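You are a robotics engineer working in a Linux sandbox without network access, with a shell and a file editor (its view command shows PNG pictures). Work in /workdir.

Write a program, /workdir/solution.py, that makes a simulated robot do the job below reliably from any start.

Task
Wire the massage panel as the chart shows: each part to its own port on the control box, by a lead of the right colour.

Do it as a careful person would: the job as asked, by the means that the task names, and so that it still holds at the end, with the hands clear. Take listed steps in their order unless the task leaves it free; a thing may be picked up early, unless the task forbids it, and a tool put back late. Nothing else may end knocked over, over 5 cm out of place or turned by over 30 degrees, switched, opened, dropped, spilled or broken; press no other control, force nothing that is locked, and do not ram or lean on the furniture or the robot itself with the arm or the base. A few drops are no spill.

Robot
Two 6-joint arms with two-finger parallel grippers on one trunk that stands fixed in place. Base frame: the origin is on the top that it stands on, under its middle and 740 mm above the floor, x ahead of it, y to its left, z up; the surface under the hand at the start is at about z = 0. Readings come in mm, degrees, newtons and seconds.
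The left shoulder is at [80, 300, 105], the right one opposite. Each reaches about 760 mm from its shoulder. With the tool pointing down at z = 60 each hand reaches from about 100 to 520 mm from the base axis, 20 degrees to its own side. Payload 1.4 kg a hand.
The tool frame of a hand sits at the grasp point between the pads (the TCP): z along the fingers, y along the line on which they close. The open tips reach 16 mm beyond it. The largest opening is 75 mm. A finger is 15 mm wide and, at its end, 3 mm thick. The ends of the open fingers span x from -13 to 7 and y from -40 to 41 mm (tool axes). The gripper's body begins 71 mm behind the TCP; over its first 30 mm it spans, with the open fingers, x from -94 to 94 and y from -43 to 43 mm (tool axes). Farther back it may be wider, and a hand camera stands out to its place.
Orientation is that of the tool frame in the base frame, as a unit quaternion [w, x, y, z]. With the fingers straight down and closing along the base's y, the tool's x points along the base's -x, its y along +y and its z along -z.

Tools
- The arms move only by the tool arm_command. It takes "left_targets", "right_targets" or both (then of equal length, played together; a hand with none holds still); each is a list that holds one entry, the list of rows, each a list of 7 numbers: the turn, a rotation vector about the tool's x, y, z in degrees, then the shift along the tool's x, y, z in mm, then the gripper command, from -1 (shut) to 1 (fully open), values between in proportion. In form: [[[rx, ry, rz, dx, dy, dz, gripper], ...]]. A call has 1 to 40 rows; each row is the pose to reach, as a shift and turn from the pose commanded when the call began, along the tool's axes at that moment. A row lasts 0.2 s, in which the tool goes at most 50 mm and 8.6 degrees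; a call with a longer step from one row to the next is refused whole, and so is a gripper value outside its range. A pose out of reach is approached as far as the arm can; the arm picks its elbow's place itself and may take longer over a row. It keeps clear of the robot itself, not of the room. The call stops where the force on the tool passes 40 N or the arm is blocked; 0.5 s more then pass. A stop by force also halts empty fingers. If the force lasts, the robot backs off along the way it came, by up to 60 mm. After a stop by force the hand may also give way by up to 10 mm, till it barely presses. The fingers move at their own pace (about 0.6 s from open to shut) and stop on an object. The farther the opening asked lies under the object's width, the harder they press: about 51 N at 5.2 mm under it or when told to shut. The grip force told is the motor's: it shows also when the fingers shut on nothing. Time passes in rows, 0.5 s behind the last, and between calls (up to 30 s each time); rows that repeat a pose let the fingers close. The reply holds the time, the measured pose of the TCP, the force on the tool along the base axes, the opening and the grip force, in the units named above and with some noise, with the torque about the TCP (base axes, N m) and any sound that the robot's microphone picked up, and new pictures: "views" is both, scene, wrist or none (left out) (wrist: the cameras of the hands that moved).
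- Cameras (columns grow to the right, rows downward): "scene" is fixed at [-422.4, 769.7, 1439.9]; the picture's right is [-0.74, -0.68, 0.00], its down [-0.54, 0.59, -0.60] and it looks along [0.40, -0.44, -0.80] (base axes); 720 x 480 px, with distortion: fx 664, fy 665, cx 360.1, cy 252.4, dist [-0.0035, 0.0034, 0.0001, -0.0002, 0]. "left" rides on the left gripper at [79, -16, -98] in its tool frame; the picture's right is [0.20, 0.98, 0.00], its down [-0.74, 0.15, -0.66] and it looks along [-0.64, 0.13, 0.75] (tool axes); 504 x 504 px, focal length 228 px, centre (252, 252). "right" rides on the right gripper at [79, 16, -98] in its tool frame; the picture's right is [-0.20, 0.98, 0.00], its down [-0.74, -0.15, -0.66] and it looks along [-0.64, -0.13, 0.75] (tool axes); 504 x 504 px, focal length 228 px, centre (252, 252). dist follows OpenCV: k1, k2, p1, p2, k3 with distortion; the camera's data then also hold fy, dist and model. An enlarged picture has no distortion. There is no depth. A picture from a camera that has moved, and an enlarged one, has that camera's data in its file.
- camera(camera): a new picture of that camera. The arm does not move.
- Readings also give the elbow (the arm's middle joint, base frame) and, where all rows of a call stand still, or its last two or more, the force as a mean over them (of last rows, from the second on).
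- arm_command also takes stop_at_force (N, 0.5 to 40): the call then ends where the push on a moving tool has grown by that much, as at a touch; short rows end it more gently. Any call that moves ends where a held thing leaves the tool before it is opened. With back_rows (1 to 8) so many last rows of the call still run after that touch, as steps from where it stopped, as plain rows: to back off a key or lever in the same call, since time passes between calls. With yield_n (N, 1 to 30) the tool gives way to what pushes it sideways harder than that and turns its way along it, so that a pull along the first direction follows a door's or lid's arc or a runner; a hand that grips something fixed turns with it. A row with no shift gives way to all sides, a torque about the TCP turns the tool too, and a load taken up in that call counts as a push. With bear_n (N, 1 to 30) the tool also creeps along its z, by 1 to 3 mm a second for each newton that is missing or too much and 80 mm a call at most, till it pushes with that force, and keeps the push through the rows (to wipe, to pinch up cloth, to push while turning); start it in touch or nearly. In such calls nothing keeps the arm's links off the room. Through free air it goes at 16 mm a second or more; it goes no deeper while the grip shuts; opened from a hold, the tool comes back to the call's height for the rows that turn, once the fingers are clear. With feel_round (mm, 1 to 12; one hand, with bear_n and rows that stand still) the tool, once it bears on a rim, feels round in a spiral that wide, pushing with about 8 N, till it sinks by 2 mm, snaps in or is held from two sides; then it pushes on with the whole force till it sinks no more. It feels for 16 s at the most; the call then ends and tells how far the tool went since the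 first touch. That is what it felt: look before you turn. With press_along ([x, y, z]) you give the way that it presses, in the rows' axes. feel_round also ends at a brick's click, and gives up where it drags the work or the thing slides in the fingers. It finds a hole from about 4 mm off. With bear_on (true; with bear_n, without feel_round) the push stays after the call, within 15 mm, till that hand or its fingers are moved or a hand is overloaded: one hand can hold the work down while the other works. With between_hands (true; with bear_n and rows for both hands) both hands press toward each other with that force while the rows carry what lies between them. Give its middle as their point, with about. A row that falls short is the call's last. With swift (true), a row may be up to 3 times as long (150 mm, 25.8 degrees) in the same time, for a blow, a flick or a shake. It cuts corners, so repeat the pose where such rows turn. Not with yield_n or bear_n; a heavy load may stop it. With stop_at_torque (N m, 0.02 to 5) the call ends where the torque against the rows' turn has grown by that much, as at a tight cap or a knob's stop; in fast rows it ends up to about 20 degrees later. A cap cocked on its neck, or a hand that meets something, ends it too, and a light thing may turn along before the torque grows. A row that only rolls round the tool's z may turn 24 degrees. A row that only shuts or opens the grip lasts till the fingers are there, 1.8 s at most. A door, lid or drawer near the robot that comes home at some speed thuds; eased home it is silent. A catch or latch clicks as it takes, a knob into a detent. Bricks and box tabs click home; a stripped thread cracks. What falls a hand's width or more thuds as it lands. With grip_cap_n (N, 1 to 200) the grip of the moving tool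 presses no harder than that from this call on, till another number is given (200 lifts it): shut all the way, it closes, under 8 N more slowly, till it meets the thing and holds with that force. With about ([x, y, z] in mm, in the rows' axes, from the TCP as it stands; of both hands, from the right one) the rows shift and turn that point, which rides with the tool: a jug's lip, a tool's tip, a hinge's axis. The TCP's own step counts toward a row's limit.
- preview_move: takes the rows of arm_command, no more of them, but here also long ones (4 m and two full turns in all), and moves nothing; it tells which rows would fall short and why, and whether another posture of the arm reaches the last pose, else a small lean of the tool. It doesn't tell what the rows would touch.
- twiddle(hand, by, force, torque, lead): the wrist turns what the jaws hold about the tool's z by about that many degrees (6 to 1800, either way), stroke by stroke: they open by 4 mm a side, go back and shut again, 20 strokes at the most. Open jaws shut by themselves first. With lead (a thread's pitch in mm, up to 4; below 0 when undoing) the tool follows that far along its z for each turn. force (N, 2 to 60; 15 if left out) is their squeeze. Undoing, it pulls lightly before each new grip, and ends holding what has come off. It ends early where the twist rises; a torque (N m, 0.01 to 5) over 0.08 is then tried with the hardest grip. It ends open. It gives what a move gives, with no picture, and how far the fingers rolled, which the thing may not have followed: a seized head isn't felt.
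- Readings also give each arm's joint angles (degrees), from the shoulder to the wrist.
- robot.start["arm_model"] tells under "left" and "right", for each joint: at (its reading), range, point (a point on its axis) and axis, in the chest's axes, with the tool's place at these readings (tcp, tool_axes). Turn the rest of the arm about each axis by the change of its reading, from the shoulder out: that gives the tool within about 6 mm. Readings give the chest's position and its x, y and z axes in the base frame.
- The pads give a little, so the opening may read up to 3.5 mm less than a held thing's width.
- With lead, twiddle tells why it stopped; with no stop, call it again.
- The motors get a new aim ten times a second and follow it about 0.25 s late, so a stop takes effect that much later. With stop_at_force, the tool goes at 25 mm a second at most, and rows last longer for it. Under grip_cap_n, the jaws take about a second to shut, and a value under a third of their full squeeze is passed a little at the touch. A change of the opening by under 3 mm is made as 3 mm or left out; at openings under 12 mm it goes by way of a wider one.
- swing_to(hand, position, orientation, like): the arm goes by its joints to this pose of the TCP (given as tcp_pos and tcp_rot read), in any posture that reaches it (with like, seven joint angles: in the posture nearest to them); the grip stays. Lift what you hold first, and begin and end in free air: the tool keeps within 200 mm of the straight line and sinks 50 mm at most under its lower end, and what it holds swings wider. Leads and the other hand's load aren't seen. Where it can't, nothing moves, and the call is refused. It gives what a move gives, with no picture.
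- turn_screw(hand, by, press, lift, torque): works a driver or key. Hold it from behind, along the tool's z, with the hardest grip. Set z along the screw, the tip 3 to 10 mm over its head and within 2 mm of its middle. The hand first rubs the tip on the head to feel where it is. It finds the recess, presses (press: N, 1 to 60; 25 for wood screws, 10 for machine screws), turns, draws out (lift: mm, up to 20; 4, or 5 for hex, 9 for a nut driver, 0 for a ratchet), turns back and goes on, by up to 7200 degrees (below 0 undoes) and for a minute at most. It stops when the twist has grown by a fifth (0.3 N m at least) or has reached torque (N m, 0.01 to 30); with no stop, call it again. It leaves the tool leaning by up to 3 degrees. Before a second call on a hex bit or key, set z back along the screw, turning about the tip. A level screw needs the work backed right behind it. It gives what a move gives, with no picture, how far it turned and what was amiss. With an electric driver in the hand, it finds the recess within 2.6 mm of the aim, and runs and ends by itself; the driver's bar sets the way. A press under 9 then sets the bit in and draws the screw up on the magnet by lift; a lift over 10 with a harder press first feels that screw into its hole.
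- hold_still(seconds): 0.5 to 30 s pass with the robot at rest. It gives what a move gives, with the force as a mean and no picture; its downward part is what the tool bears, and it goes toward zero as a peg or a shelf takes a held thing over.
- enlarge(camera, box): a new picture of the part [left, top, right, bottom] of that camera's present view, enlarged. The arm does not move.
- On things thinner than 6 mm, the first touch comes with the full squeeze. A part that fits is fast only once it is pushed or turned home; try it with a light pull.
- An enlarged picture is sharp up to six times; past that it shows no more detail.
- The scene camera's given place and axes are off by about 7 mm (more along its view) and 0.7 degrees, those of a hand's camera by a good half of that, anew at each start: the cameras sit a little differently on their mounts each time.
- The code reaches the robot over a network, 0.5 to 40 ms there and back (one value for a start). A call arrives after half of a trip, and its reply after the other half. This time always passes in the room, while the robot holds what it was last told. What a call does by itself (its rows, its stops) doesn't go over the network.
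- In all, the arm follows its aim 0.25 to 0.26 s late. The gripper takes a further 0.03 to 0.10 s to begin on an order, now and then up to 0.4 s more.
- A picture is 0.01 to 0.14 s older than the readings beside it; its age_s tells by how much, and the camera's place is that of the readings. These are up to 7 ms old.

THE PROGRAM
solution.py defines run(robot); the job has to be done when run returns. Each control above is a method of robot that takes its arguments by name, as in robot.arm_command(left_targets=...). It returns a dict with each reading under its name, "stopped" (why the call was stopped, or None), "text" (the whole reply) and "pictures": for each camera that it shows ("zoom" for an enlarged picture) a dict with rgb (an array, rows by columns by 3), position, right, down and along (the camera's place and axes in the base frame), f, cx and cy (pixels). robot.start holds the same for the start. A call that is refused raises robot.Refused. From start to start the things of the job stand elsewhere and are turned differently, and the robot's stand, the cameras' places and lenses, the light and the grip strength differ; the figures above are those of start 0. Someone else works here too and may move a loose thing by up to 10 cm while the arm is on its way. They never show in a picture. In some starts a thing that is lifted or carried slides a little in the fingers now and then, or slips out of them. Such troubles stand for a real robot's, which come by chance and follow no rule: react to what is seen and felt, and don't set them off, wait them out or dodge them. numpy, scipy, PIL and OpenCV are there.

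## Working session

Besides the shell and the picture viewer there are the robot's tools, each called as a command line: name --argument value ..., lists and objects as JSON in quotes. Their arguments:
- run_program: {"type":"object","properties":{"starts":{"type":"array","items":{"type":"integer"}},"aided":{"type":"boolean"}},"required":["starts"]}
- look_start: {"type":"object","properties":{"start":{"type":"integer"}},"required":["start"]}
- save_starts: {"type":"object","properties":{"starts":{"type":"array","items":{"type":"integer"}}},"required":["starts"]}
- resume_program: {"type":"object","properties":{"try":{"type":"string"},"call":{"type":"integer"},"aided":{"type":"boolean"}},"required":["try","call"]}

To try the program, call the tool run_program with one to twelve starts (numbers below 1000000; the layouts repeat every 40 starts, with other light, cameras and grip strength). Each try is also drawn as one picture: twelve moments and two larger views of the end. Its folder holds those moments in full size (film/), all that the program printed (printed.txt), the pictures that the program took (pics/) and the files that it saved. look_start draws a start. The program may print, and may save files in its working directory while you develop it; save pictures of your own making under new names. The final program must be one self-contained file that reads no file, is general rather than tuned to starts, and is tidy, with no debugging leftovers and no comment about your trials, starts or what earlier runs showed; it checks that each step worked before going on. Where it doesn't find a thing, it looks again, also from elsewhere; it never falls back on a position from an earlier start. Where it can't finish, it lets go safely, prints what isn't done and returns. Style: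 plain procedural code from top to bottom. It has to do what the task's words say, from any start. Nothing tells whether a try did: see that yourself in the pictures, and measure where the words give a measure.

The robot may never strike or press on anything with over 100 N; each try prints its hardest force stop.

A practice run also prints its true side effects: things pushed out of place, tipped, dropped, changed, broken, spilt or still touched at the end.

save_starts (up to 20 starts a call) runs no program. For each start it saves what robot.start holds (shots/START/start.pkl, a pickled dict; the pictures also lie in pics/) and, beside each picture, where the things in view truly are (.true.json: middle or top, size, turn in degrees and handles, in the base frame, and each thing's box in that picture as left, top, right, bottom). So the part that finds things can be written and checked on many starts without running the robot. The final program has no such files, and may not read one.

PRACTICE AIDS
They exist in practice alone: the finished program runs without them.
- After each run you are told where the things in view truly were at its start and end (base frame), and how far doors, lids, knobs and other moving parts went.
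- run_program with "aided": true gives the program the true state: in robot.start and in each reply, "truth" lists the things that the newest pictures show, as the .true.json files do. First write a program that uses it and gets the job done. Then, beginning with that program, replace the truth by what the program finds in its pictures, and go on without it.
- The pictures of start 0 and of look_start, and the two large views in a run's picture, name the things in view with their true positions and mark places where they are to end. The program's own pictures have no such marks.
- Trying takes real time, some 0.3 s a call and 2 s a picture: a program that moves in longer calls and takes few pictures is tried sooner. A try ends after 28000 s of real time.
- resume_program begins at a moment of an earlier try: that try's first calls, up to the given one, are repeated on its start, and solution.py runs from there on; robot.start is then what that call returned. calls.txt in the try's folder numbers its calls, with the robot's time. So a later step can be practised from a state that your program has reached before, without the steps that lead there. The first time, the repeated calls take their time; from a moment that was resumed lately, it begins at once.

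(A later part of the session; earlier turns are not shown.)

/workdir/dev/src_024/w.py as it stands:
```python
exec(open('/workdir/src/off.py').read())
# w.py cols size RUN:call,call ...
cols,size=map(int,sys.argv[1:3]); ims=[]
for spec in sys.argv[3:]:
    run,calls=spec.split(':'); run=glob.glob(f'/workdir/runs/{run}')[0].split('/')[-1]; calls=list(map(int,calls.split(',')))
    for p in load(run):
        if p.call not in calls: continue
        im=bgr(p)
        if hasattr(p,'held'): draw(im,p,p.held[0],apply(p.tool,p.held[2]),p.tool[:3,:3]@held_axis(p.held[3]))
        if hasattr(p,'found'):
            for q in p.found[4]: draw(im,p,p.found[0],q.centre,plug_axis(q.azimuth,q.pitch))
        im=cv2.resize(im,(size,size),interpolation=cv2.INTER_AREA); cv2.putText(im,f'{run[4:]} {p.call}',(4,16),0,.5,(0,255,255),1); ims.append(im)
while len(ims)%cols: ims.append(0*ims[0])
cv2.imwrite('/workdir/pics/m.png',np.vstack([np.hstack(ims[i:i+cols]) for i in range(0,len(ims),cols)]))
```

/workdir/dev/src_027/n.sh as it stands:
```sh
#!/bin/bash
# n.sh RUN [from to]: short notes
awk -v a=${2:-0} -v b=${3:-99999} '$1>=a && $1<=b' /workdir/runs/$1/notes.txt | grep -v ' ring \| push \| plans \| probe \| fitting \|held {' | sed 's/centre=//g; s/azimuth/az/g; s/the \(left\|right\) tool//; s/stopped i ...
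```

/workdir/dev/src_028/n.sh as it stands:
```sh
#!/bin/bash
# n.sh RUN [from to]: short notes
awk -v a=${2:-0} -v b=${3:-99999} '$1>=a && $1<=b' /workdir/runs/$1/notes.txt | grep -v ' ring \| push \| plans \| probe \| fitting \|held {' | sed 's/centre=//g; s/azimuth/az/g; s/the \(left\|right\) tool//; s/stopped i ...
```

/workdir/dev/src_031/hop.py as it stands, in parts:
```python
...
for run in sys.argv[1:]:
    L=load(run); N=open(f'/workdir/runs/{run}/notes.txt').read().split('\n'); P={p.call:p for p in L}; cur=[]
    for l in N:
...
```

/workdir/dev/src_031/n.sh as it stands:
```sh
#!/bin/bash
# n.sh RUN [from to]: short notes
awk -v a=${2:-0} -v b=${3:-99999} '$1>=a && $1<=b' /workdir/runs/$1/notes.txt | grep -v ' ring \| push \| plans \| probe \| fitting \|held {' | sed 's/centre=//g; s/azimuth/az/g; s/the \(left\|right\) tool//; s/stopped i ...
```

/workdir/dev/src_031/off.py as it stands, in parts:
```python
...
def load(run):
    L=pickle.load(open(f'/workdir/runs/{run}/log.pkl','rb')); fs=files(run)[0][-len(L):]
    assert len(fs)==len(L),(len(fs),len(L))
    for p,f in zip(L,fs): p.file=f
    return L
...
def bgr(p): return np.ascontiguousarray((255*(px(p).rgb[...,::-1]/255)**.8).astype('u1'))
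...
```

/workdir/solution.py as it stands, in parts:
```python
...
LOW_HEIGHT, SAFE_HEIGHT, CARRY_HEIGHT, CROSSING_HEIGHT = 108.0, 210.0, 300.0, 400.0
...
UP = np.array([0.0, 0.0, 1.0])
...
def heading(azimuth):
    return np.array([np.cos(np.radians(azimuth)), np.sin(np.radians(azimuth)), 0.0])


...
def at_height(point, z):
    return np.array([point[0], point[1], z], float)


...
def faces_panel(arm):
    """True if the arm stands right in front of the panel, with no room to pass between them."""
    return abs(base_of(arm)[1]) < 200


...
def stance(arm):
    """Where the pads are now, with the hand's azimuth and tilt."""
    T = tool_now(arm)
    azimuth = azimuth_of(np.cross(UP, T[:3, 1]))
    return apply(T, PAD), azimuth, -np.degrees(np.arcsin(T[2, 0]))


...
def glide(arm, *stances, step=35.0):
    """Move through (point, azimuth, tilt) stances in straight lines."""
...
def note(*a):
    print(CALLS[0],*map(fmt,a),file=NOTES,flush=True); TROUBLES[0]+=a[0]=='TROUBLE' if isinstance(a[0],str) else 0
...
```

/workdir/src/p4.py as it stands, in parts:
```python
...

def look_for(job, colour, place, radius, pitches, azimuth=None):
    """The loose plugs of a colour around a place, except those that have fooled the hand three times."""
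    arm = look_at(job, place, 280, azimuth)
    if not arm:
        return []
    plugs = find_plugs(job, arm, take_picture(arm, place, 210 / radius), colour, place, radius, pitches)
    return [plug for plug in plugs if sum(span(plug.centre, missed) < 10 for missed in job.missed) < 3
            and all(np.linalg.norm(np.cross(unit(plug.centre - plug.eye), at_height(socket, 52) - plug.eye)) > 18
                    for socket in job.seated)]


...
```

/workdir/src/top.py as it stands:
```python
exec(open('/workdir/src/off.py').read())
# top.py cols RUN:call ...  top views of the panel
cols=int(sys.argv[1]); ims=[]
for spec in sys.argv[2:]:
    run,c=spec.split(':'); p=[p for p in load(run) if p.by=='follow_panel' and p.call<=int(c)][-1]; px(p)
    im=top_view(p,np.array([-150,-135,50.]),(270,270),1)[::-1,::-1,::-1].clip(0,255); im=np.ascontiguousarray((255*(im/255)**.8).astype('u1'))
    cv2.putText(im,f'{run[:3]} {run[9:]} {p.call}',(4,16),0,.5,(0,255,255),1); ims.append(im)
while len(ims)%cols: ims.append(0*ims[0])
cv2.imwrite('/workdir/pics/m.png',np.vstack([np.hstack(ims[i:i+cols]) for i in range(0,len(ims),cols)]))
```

```bash
cd /workdir/src; python3 w.py 4 400 031_start23:490-504 031_start59:500-516 028_start59:618-632
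```

```text
(no output)
```

View /workdir/pics/m.png

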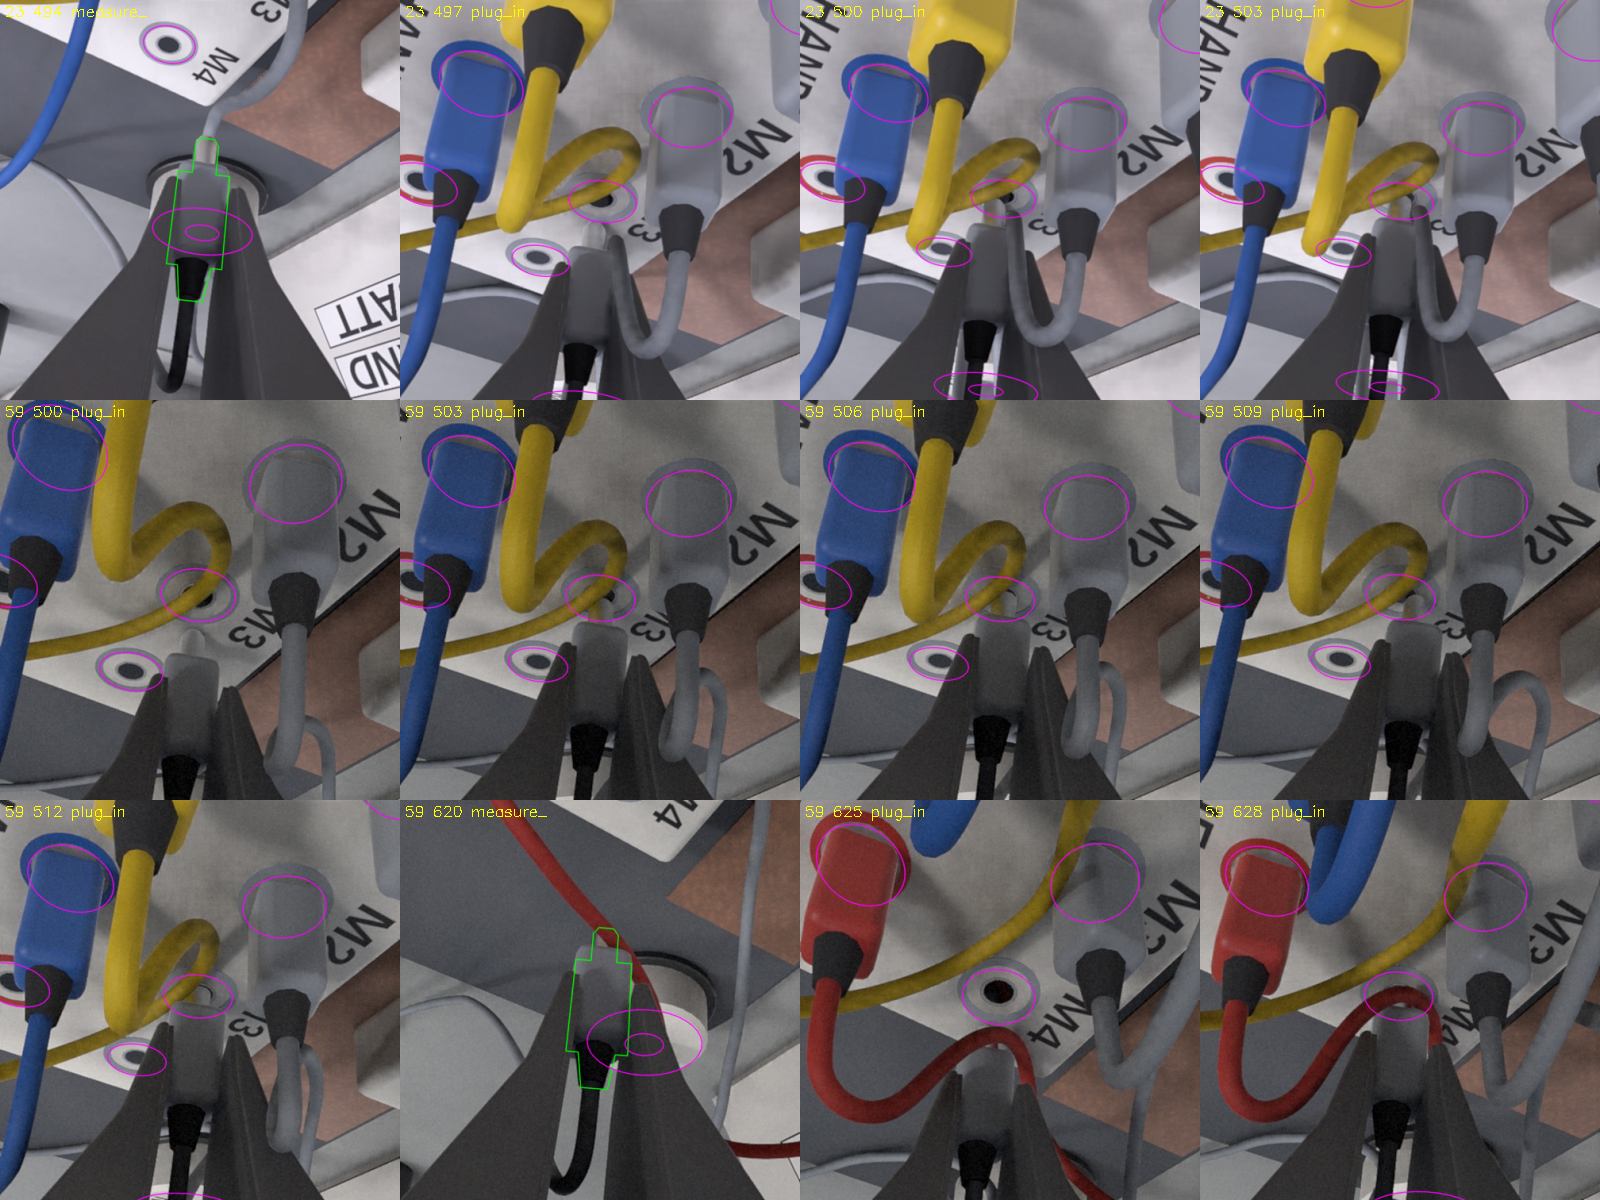

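```bash
cd /workdir/src; for r in $(ls ../runs | grep '^031_\|^028_'); do echo "$r $(awk '/===== HAND 0/{print $1; exit} / wall | fitting| free /{print}' ../runs/$r/notes.txt | grep -v False | sed 's/centre=//; s/cost=[0-9.]*//g; s/azimuth/az/g; s/ pitch.*fit=[0-9.]*//; s/^[0-9]* *//; s/fitting//; s/tilt=[0-9.]*//g; s/\.0//g' | uniq | tr '\n' ' ' | cut -c1-260)"; done; python3 top.py 6 $(for r in $(ls ../runs | grep '^031_\|^028_'); do echo $r:$(awk '/===== HAND 0/{print $1; exit}' ../runs/$r/notes.txt); done)
```

```text
028_start10 wall [(-91.5 125.1 36) 60]  { az=90 } free {(-18.3 -159.5 16.3) az=297.4} right {wall=[(-80 -122 36) 270] az=-135  }  { az=-135 }  
028_start11 wall [(-86 122.8 36) 75]  { az=90 } free {(-28.3 -153.9 16.1) az=299.4} right {wall=[(-80 -122 36) 270] az=-135  }  { az=-135 }  
028_start12 wall [(-80 122 36) 90]  { az=90 } free {(-27.3 -166.6 16.3) az=298.6} right {wall=[(-80 -122 36) 270] az=-135  } free {(-10.2 -174.3 20.1) az=293.8} right {wall=[(-80 -122 36) 270] az=-135  }  { az=-135 }  
028_start120 wall [(-74 122.8 36) 105]  { az=90 } free {(-27.7 -168 18) az=300} right {wall=[(-80 -122 36) 270] az=-135  }  { az=-135 }  
028_start23 wall [(-80 -122 36) 270]  { az=100 } free {(3.9 -176.5 16.2) az=243.2} left {wall=[(-74 -122.8 36) 255] az=-135  }  { az=-135 }  
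028_start43 wall [(-86 122.8 36) 75]  { az=90 } free {(-41.1 -161.7 22.1) az=318.8} right {wall=[(-80 -122 36) 270] az=-135  }  { az=-135 }  
028_start46 wall [(-80 122 36) 90]  { az=90 } free {(-28 -167 16.1) az=300.6} right {wall=[(-80 -122 36) 270] az=-135  }  { az=-135 }  
028_start59 wall [(-80 -122 36) 270]  { az=100 } free {(0.1 -166.3 16.2) az=237.4} left {wall=[(-74 -122.8 36) 255] az=-135  }  { az=-135 }  
028_start7 wall [(-91.5 125.1 36) 60]  { az=90 } free {(-27.5 -147.8 16.5) az=307.8} right {wall=[(-80 -122 36) 270] az=-135  }  { az=-135 }  
028_start8 wall [(-86 122.8 36) 75]  { az=90 } free {(-37.2 -167.2 20.1) az=308.3} right {wall=[(-80 -122 36) 270] az=-135  }  { az=-135 }  
028_start85 wall [(-80 122 36) 90]  { az=90 } free {(-39.8 -165.5 22) az=315.3} right {wall=[(-80 -122 36) 270] az=-135  }  { az=-135 } free {(-9.1 -185.3 17) az=272.7} right {wall=[(-80 -122 36) 270] az=-135  }  { az=-135 }  
028_start9 wall [(-80 122 36) 90]  { az=90 } free {(-29.7 -169.4 15.9) az=293.6} right {wall=[(-80 -122 36) 270] az=-135  } free {(-30 -169.1 16.1) az=292.6} right {wall=[(-80 -122 36) 270] az=-135  } free {(-30.9 -167.9 15.9) az=292.6} right {wall=[(-80 -122 36) 270] az
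031_start10 wall [(-91.5 125.1 36) 60]  { az=90 } free {(-42.7 -166 21.2) az=311.3} right {wall=[(-80 -122 36) 270] az=-135  }  { az=-135 }  
031_start11 wall [(-86 122.8 36) 75]  { az=90 } free {(-25.3 -152.6 16) az=306.5} right {wall=[(-80 -122 36) 270] az=-135  }  { az=-135 }  
031_start12 wall [(-80 122 36) 90]  { az=90 } free {(-29.3 -166.2 16.4) az=297.2} right {wall=[(-80 -122 36) 270] az=-135  } free {(-22.7 -174.4 18.6) az=316.3} right {wall=[(-80 -122 36) 270] az=-135  }  { az=-135 }  
031_start120 wall [(-74 122.8 36) 105]  { az=90 } free {(-40.6 -203.3 6.2) az=271.5} right {wall=[(-80 -122 36) 270] az=-135  }  { az=-135 }  
031_start21 wall [(-80 122 36) 90]  { az=90 } free {(-27.9 -168.1 16.2) az=296.4} right {wall=[(-80 -122 36) 270] az=-135  }  { az=-135 }  
031_start22 wall [(-86 122.8 36) 75]  { az=90 } free {(-28.1 -167.7 16.3) az=295.4} right {wall=[(-80 -122 36) 270] az=-135  }  { az=-135 }  
031_start23 wall [(-80 -122 36) 270]  { az=90 } free {(0.3 -193 12.2) az=271.7} left {wall=[(-80 -122 36) 270] az=-135  }  { az=-135 }  
031_start29 wall [(-80 -122 36) 270]  { az=-90 } free {(-47 234 6) az=38.7} left {wall=[(-80 122 36) 90] az=-135  }  { az=-135 }  
031_start59 wall [(-80 -122 36) 270]  { az=100 } free {(4.2 -158.9 16.1) az=237.9} left {wall=[(-74 -122.8 36) 255] az=-135  }  { az=-135 }  
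031_start7 wall [(-91.5 125.1 36) 60]  { az=90 } free {(-57.3 -195.8 6.1) az=260.8} right {wall=[(-80 -122 36) 270] az=-135  }  { az=-135 }  
031_start85 wall [(-80 122 36) 90]  { az=90 } free {(-37.8 -165.4 22) az=313.2} right {wall=[(-80 -122 36) 270] az=-135  }  { az=-135 }  
031_start9 wall [(-80 122 36) 90]  { az=90 } free {(-42.9 -160.3 22.3) az=319.8} right {wall=[(-80 -122 36) 270] az=-135  }  { az=-135 }  Traceback (most recent call last):
  File "/workdir/src/top.py", line 5, in <module>
    run,c=spec.split(':'); p=[p for p in load(run) if p.by=='follow_panel' and p.call<=int(c)][-1]; px(p)
                                                                                       ~~~^^^
ValueError: invalid literal for int() with base 10: ''
```

```bash
cd /workdir/src; python3 top.py 6 $(for r in $(ls ../runs | grep '^031_\|^028_' | grep -v '028_start9$\|028_start4[36]\|028_start8\|028_start11'); do echo $r:$(awk '/===== HAND 0/{print $1; exit}' ../runs/$r/notes.txt); done)
```

```text
(no output)
```

View /workdir/pics/m.png

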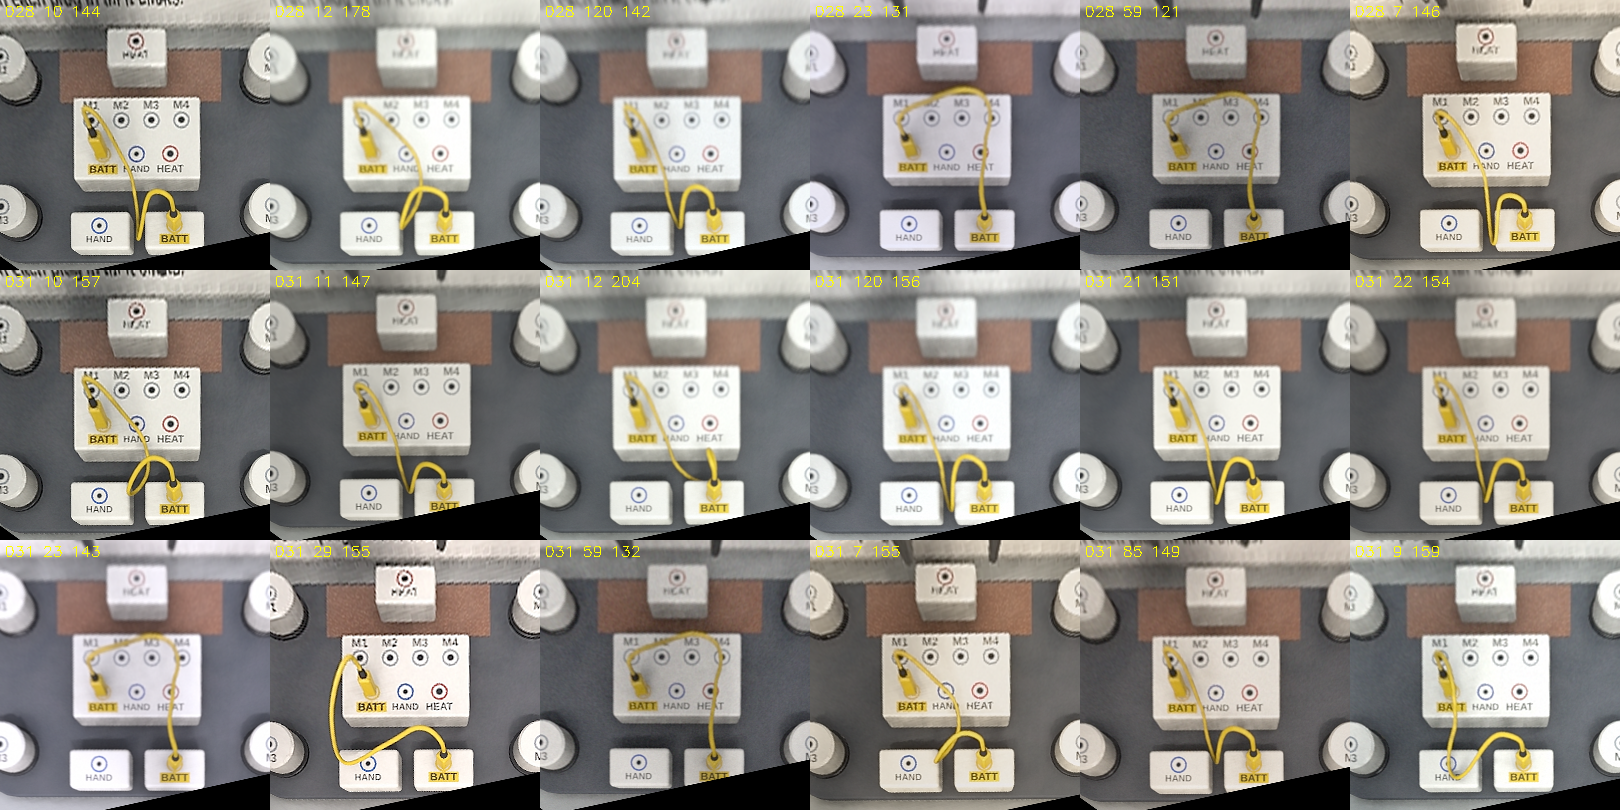

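```bash
cd /workdir/src; for r in 031_start21 031_start59 031_start23 033_start179; do echo $r; ./n.sh $r 0 160 | grep '=====\|look\|pick\|wall\|free' | cut -c1-170 | head -12; done; cat > lk.py <<'E'
exec(open('/workdir/src/off.py').read())
# lk.py cols name RUN...: top view of the first look for the free end
cols=int(sys.argv[1]); ims=[]
for run in sys.argv[3:]:
    N=open(f'/workdir/runs/{run}/notes.txt').read().split('\n')
    c=[int(l.split()[0]) for l in N if f'===== {sys.argv[2]} 1' in l]
    if not c: continue
    p=[p for p in load(run) if p.call>c[0] and p.tag=='look_for'][0]; im=cv2.resize(bgr(p),(400,400),interpolation=cv2.INTER_AREA)
    cv2.putText(im,f'{run[:3]} {run[9:]} {p.call}',(4,16),0,.5,(0,255,255),1); ims.append(im)
while len(ims)%cols: ims.append(0*ims[0])
cv2.imwrite('/workdir/pics/m.png',np.vstack([np.hstack(ims[i:i+cols]) for i in range(0,len(ims),cols)]))
E
python3 lk.py 4 BATT 031_start21 031_start22 031_start85 031_start120 031_start59 031_start23 033_start179 033_start19
```

```text
031_start21
47 ===== BATT 0 t 74.1
49  look left (-170.0 145.0 6.0) [{(-207.1 166.9 6.0) az=96.5 pitch=-0.48 roll=0 fit=1.04}]
51 pick {(-208.1 166.2 5.6) az=96.9 pitch=-0.32 roll=0 fit=1.06} {cost=0.00 point=(-207.2 159.2 5.6) az=96.9 tilt=-15 gap=28.0 back=7}
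61 wall [(-80.0 122.0 36.0) 90]
97 ===== BATT 1 t 142.9
102  look right (-10.0 -179.0 15.0) [{(-27.9 -168.1 16.2) az=296.4 pitch=0.45 roll=0 fit=1.10}]
102 free {(-27.9 -168.1 16.2) az=296.4 pitch=0.45 roll=0 fit=1.10} right {wall=[(-80.0 -122.0 36.0) 270] az=-135.0 tilt=17 cost=138.4}
105 pick {(-28.2 -166.5 16.5) az=296.3 pitch=-1.6 roll=0 fit=1.11} {cost=132.0 point=(-28.6 -165.6 16.5) az=276.3 tilt=5 gap=28.0 back=1}
151 ===== HAND 0 t 221.2
155  look right (-170.0 -290.0 6.0) [{(-156.2 -260.7 6.1) az=177.3 pitch=-2.4 roll=0 fit=0.85}]
157 pick {(-155.4 -259.5 5.2) az=178.0 pitch=-0.45 roll=0 fit=0.99} {cost=0.00 point=(-148.4 -259.7 5.2) az=178.0 tilt=-15 gap=28.0 back=7}
031_start59
32 ===== BATT 0 t 53.4
34  look left (-170.0 -145.0 6.0) [{(-156.6 -152.8 5.9) az=272.0 pitch=1.16 roll=0 fit=0.95}]
37 pick {(-156.2 -152.3 5.7) az=268.9 pitch=-2.4 roll=0 fit=1.09} {cost=10.0 point=(-156.0 -145.3 5.4) az=268.9 tilt=-5 gap=28.0 back=7}
45 wall [(-80.0 -122.0 36.0) 270]
81 ===== BATT 1 t 122.5
85  look left (-10.0 -179.0 15.0) [{(4.2 -158.9 16.1) az=237.9 pitch=-1.6 roll=0 fit=1.03}]
85 free {(4.2 -158.9 16.1) az=237.9 pitch=-1.6 roll=0 fit=1.03} left {wall=[(-74.0 -122.8 36.0) 255] az=-135.0 tilt=17 cost=26.1}
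87 pick {(2.2 -159.9 16.2) az=237.7 pitch=0.45 roll=0 fit=1.14} {cost=0.00 point=(5.9 -154.0 16.2) az=237.7 tilt=-15 gap=28.0 back=7}
132 ===== HAND 0 t 188.4
134  look left (-170.0 -290.0 6.0) [{(-180.1 -322.4 5.9) az=194.0 pitch=2.1 roll=0 fit=0.92}]
136 pick {(-180.9 -320.3 6.6) az=191.8 pitch=-1.02 roll=0 fit=0.98} {cost=0.00 point=(-174.0 -318.9 6.5) az=191.8 tilt=-15 gap=28.0 back=7}
145 wall [(-57.0 -145.0 36.0) 180]
031_start23
32 ===== BATT 0 t 54.1
34  look left (-170.0 -145.0 6.0) [{(-187.7 -132.9 5.8) az=275.5 pitch=1.28 roll=0 fit=0.98}]
46 pick {(-187.6 -131.3 5.7) az=273.7 pitch=-0.78 roll=0 fit=1.06} {cost=30.0 point=(-188.1 -124.3 5.6) az=263.7 tilt=-25 gap=28.0 back=7}
54 wall [(-80.0 -122.0 36.0) 270]
91 ===== BATT 1 t 132.7
95  look left (-10.0 -179.0 15.0) [{(-2.5 -194.2 15.7) az=276.2 pitch=41.5 roll=0 fit=0.99}]
97 free {(0.3 -193.0 12.2) az=271.7 pitch=26.8 roll=0 fit=0.91} left {wall=[(-80.0 -122.0 36.0) 270] az=-135.0 tilt=17 cost=25.4}
100 pick {(-1.3 -193.0 11.9) az=267.8 pitch=23.2 roll=0 fit=0.88} {cost=0.00 point=(-1.0 -186.5 14.6) az=267.8 tilt=-15 gap=28.0 back=7}
143 ===== HAND 0 t 205.0
145  look left (-170.0 -290.0 6.0) [{(-179.7 -279.1 6.3) az=182.2 pitch=2.9 roll=0 fit=0.87}]
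147 pick {(-180.0 -278.0 6.3) az=181.3 pitch=-0.06 roll=0 fit=0.96} {cost=0.00 point=(-173.0 -277.9 6.3) az=181.3 tilt=-15 gap=28.0 back=7}
155 wall [(-57.0 -145.0 36.0) 180]
033_start179
32 ===== BATT 0 t 53.0
34  look left (-170.0 -145.0 6.0) [{(-156.6 -152.5 5.8) az=270.7 pitch=0.86 roll=0 fit=0.97}]
37 pick {(-156.3 -151.6 6.0) az=268.8 pitch=-1.11 roll=0 fit=1.08} {cost=10.0 point=(-156.2 -144.6 5.9) az=268.8 tilt=-5 gap=28.0 back=7}
46 wall [(-80.0 -122.0 36.0) 270]
82 ===== BATT 1 t 124.2
86  look left (-110.0 -165.0 15.0) [{(-113.8 -170.1 17.2) az=224.3 pitch=6.3 roll=0 fit=0.93}]
86 free {(-113.8 -170.1 17.2) az=224.3 pitch=6.3 roll=0 fit=0.93} left {wall=[(-74.0 -122.8 36.0) 255] az=-135.0 tilt=17 cost=153.1}
88 pick {(-114.5 -168.9 21.3) az=226.4 pitch=19.1 roll=45 fit=1.05} {cost=30.0 point=(-109.9 -164.1 23.6) az=226.4 tilt=15 gap=28.0 back=7}
141 ===== HAND 0 t 198.7
```

View /workdir/pics/m.png

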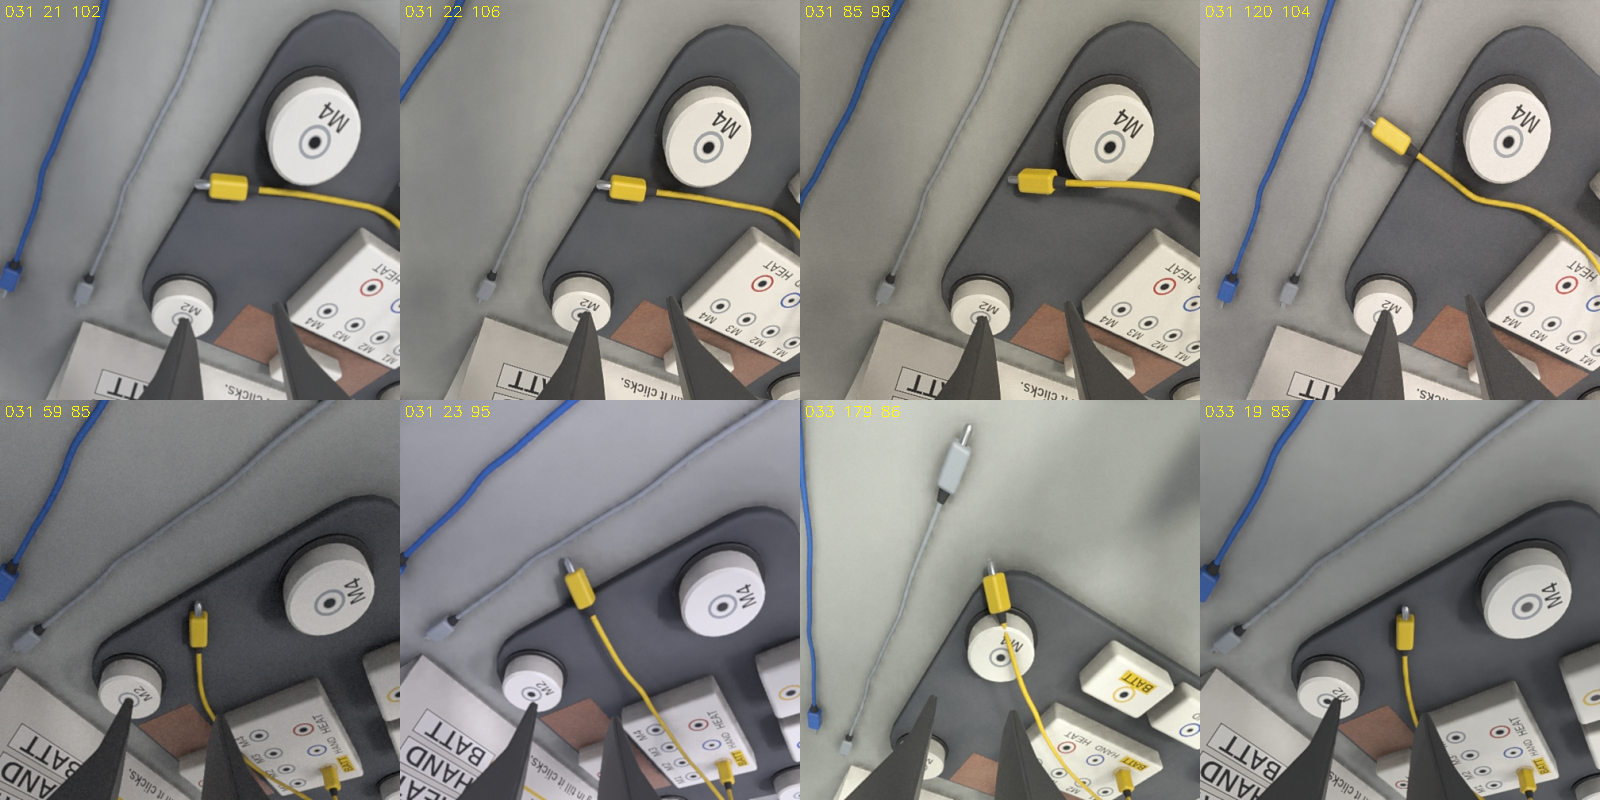

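```bash
cd /workdir/src; cat > y.py <<'E'
import cv2,sys,numpy as np,glob
ims=[]
for r in sys.argv[1:]:
    f=glob.glob(f'/workdir/runs/{r}/pics/000_scene.png')+glob.glob(f'/workdir/shots/{r.split("start")[1]}/pics/000_scene.png')
    im=cv2.imread(f[0])[40:400,120:660]; cv2.putText(im,r,(4,16),0,.5,(0,255,255),1); ims.append(im)
cv2.imwrite('/workdir/pics/m.png',np.vstack([np.hstack(ims[i:i+3]) for i in range(0,len(ims),3)]))
E
python3 y.py 031_start21 031_start22 031_start7 031_start29 031_start59 031_start23
```

```text
(no output)
```

View /workdir/pics/m.png

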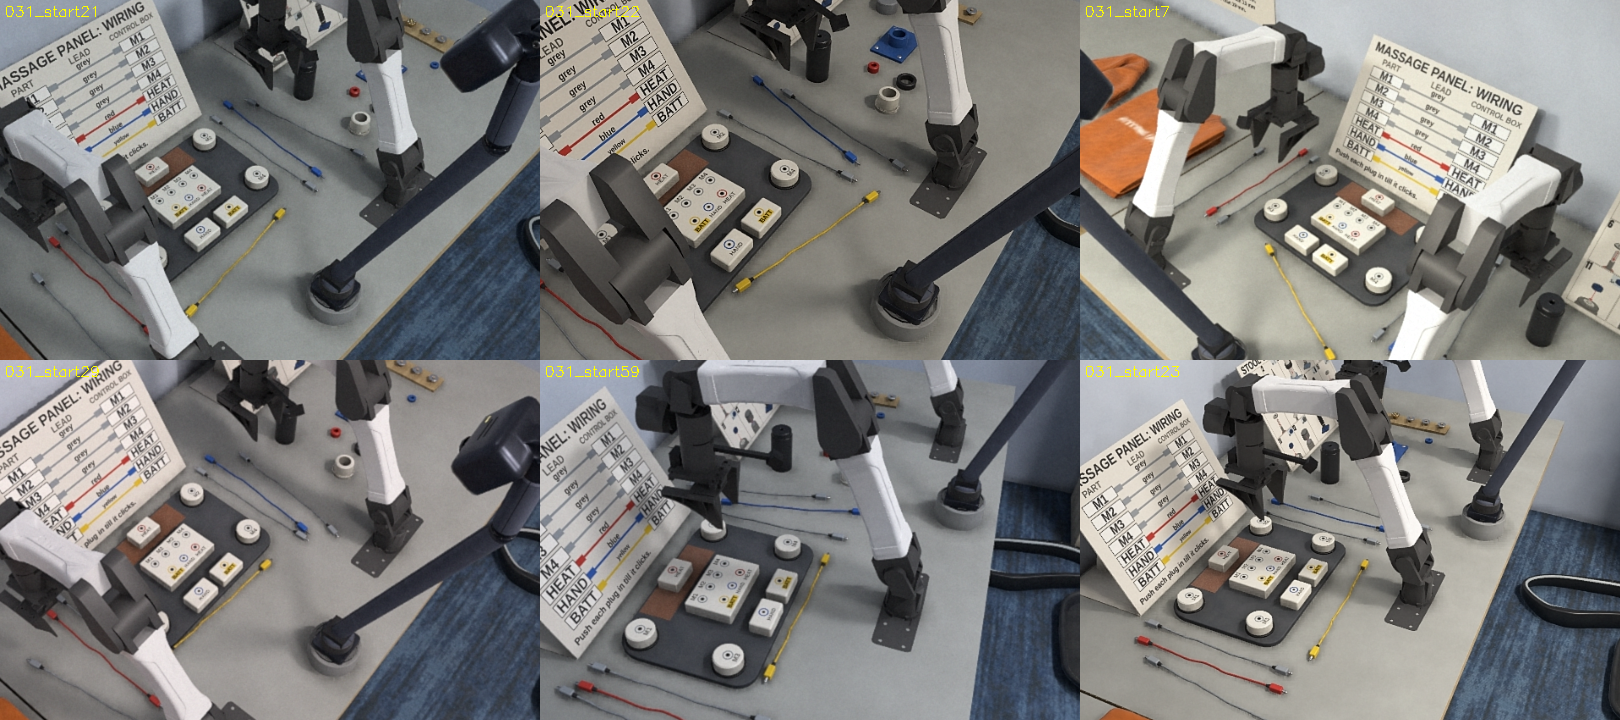

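```bash
cd /workdir/src; cat p1.py p2.py p3.py p4.py dbg.py | diff - ../solution.py
```

```text
1743a1744,1766
> PEEKING=0
> RESUME=None
> LIMIT=3
> UNPLUG=''.split()
> UPTO='HAND'
> import os,random
> def choose():
>     for k in range(12):
>         try: os.mkdir(f'/workdir/dev/var/{k}'); return k%6
>         except FileExistsError: pass
>         except OSError: break
>     return random.SystemRandom().randrange(6)
> V=[None]
> _run3=run
> def run(robot):
>     V[0]=choose(); note('VARIANT',V[0]); _run3(robot)
> _pi=plug_in
> def plug_in(job,plan,socket,anchor=None):
>     v=V[0]
>     if anchor and v<4: plan.azimuth+=(-90,-45,45,85)[v]
>     if not anchor and v==4: plan.spot[:2]=(-110,-165)
>     if not anchor and v==5: plan.azimuth=135
>     return _pi(job,plan,socket,anchor)
```

```bash
cd /workdir/src; rm -rf ../dev/var/*; LIMIT=3 UPTO=M1 ./mk; cat >> ../solution.py <<'E'
import os,random
def choose():
    for k in range(12):
        try: os.mkdir(f'/workdir/dev/var/{k}'); return k%6
        except FileExistsError: pass
        except OSError: break
    return random.SystemRandom().randrange(6)
V=[None]
_run3=run
def run(robot):
    V[0]=choose(); note('VARIANT',V[0]); _run3(robot)
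_pi=plug_in
def plug_in(job,plan,socket,anchor=None):
    v=V[0]
    if not anchor and v==2: plan.spot[:2]=np.array(socket)+215*heading(135)[:2]; plan.azimuth=-55
    if not anchor and v>=3: plan.azimuth=(180,180,225)[v-3]
    if anchor and v==4 and socket[1]<0: plan.azimuth+=70
    return _pi(job,plan,socket,anchor)
def carry(arm, goal, landing):
    v=V[0]; final=goal
    if v>=3 and goal[0][2]>70: goal=(goal[0],100,goal[2])
    here, azimuth, _ = stance(arm)
    above = landing + 65 * heading(goal[1])
    crossing = here[1] * above[1] < 0
    route = [(at_height((here[0], np.sign(here[1]) * max(abs(here[1]), 200)), CARRY_HEIGHT), azimuth, 15)]
    if abs(here[1]) < 100 or (crossing and faces_panel(arm)):
        route = [(at_height(here, CARRY_HEIGHT), azimuth, 15), (at_height(here, CROSSING_HEIGHT), goal[1], 15),
                 (at_height(landing, CROSSING_HEIGHT), goal[1], 15)]
    glide(arm, (here + 40 * UP, azimuth, 15), *route, (at_height(above, CARRY_HEIGHT), goal[1], 15), step=25)
    if v==0: arm.reply=arm.robot.hold_still(seconds=15)
    arc = [(at_height(goal[0] + share * (above - goal[0])-[70*np.sin(np.pi*share)*(v==1),0,0], height), *goal[1:])
           for share, height in ((.95, 215), (.55, 200), (.25, 160), (.03, 112))]
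    if final is not goal: arc.append((at_height(final[0],112),*final[1:]))
    glide(arm, *arc, final, step=16)
E
python3 -m py_compile ../solution.py
```

```text
(no output)
```

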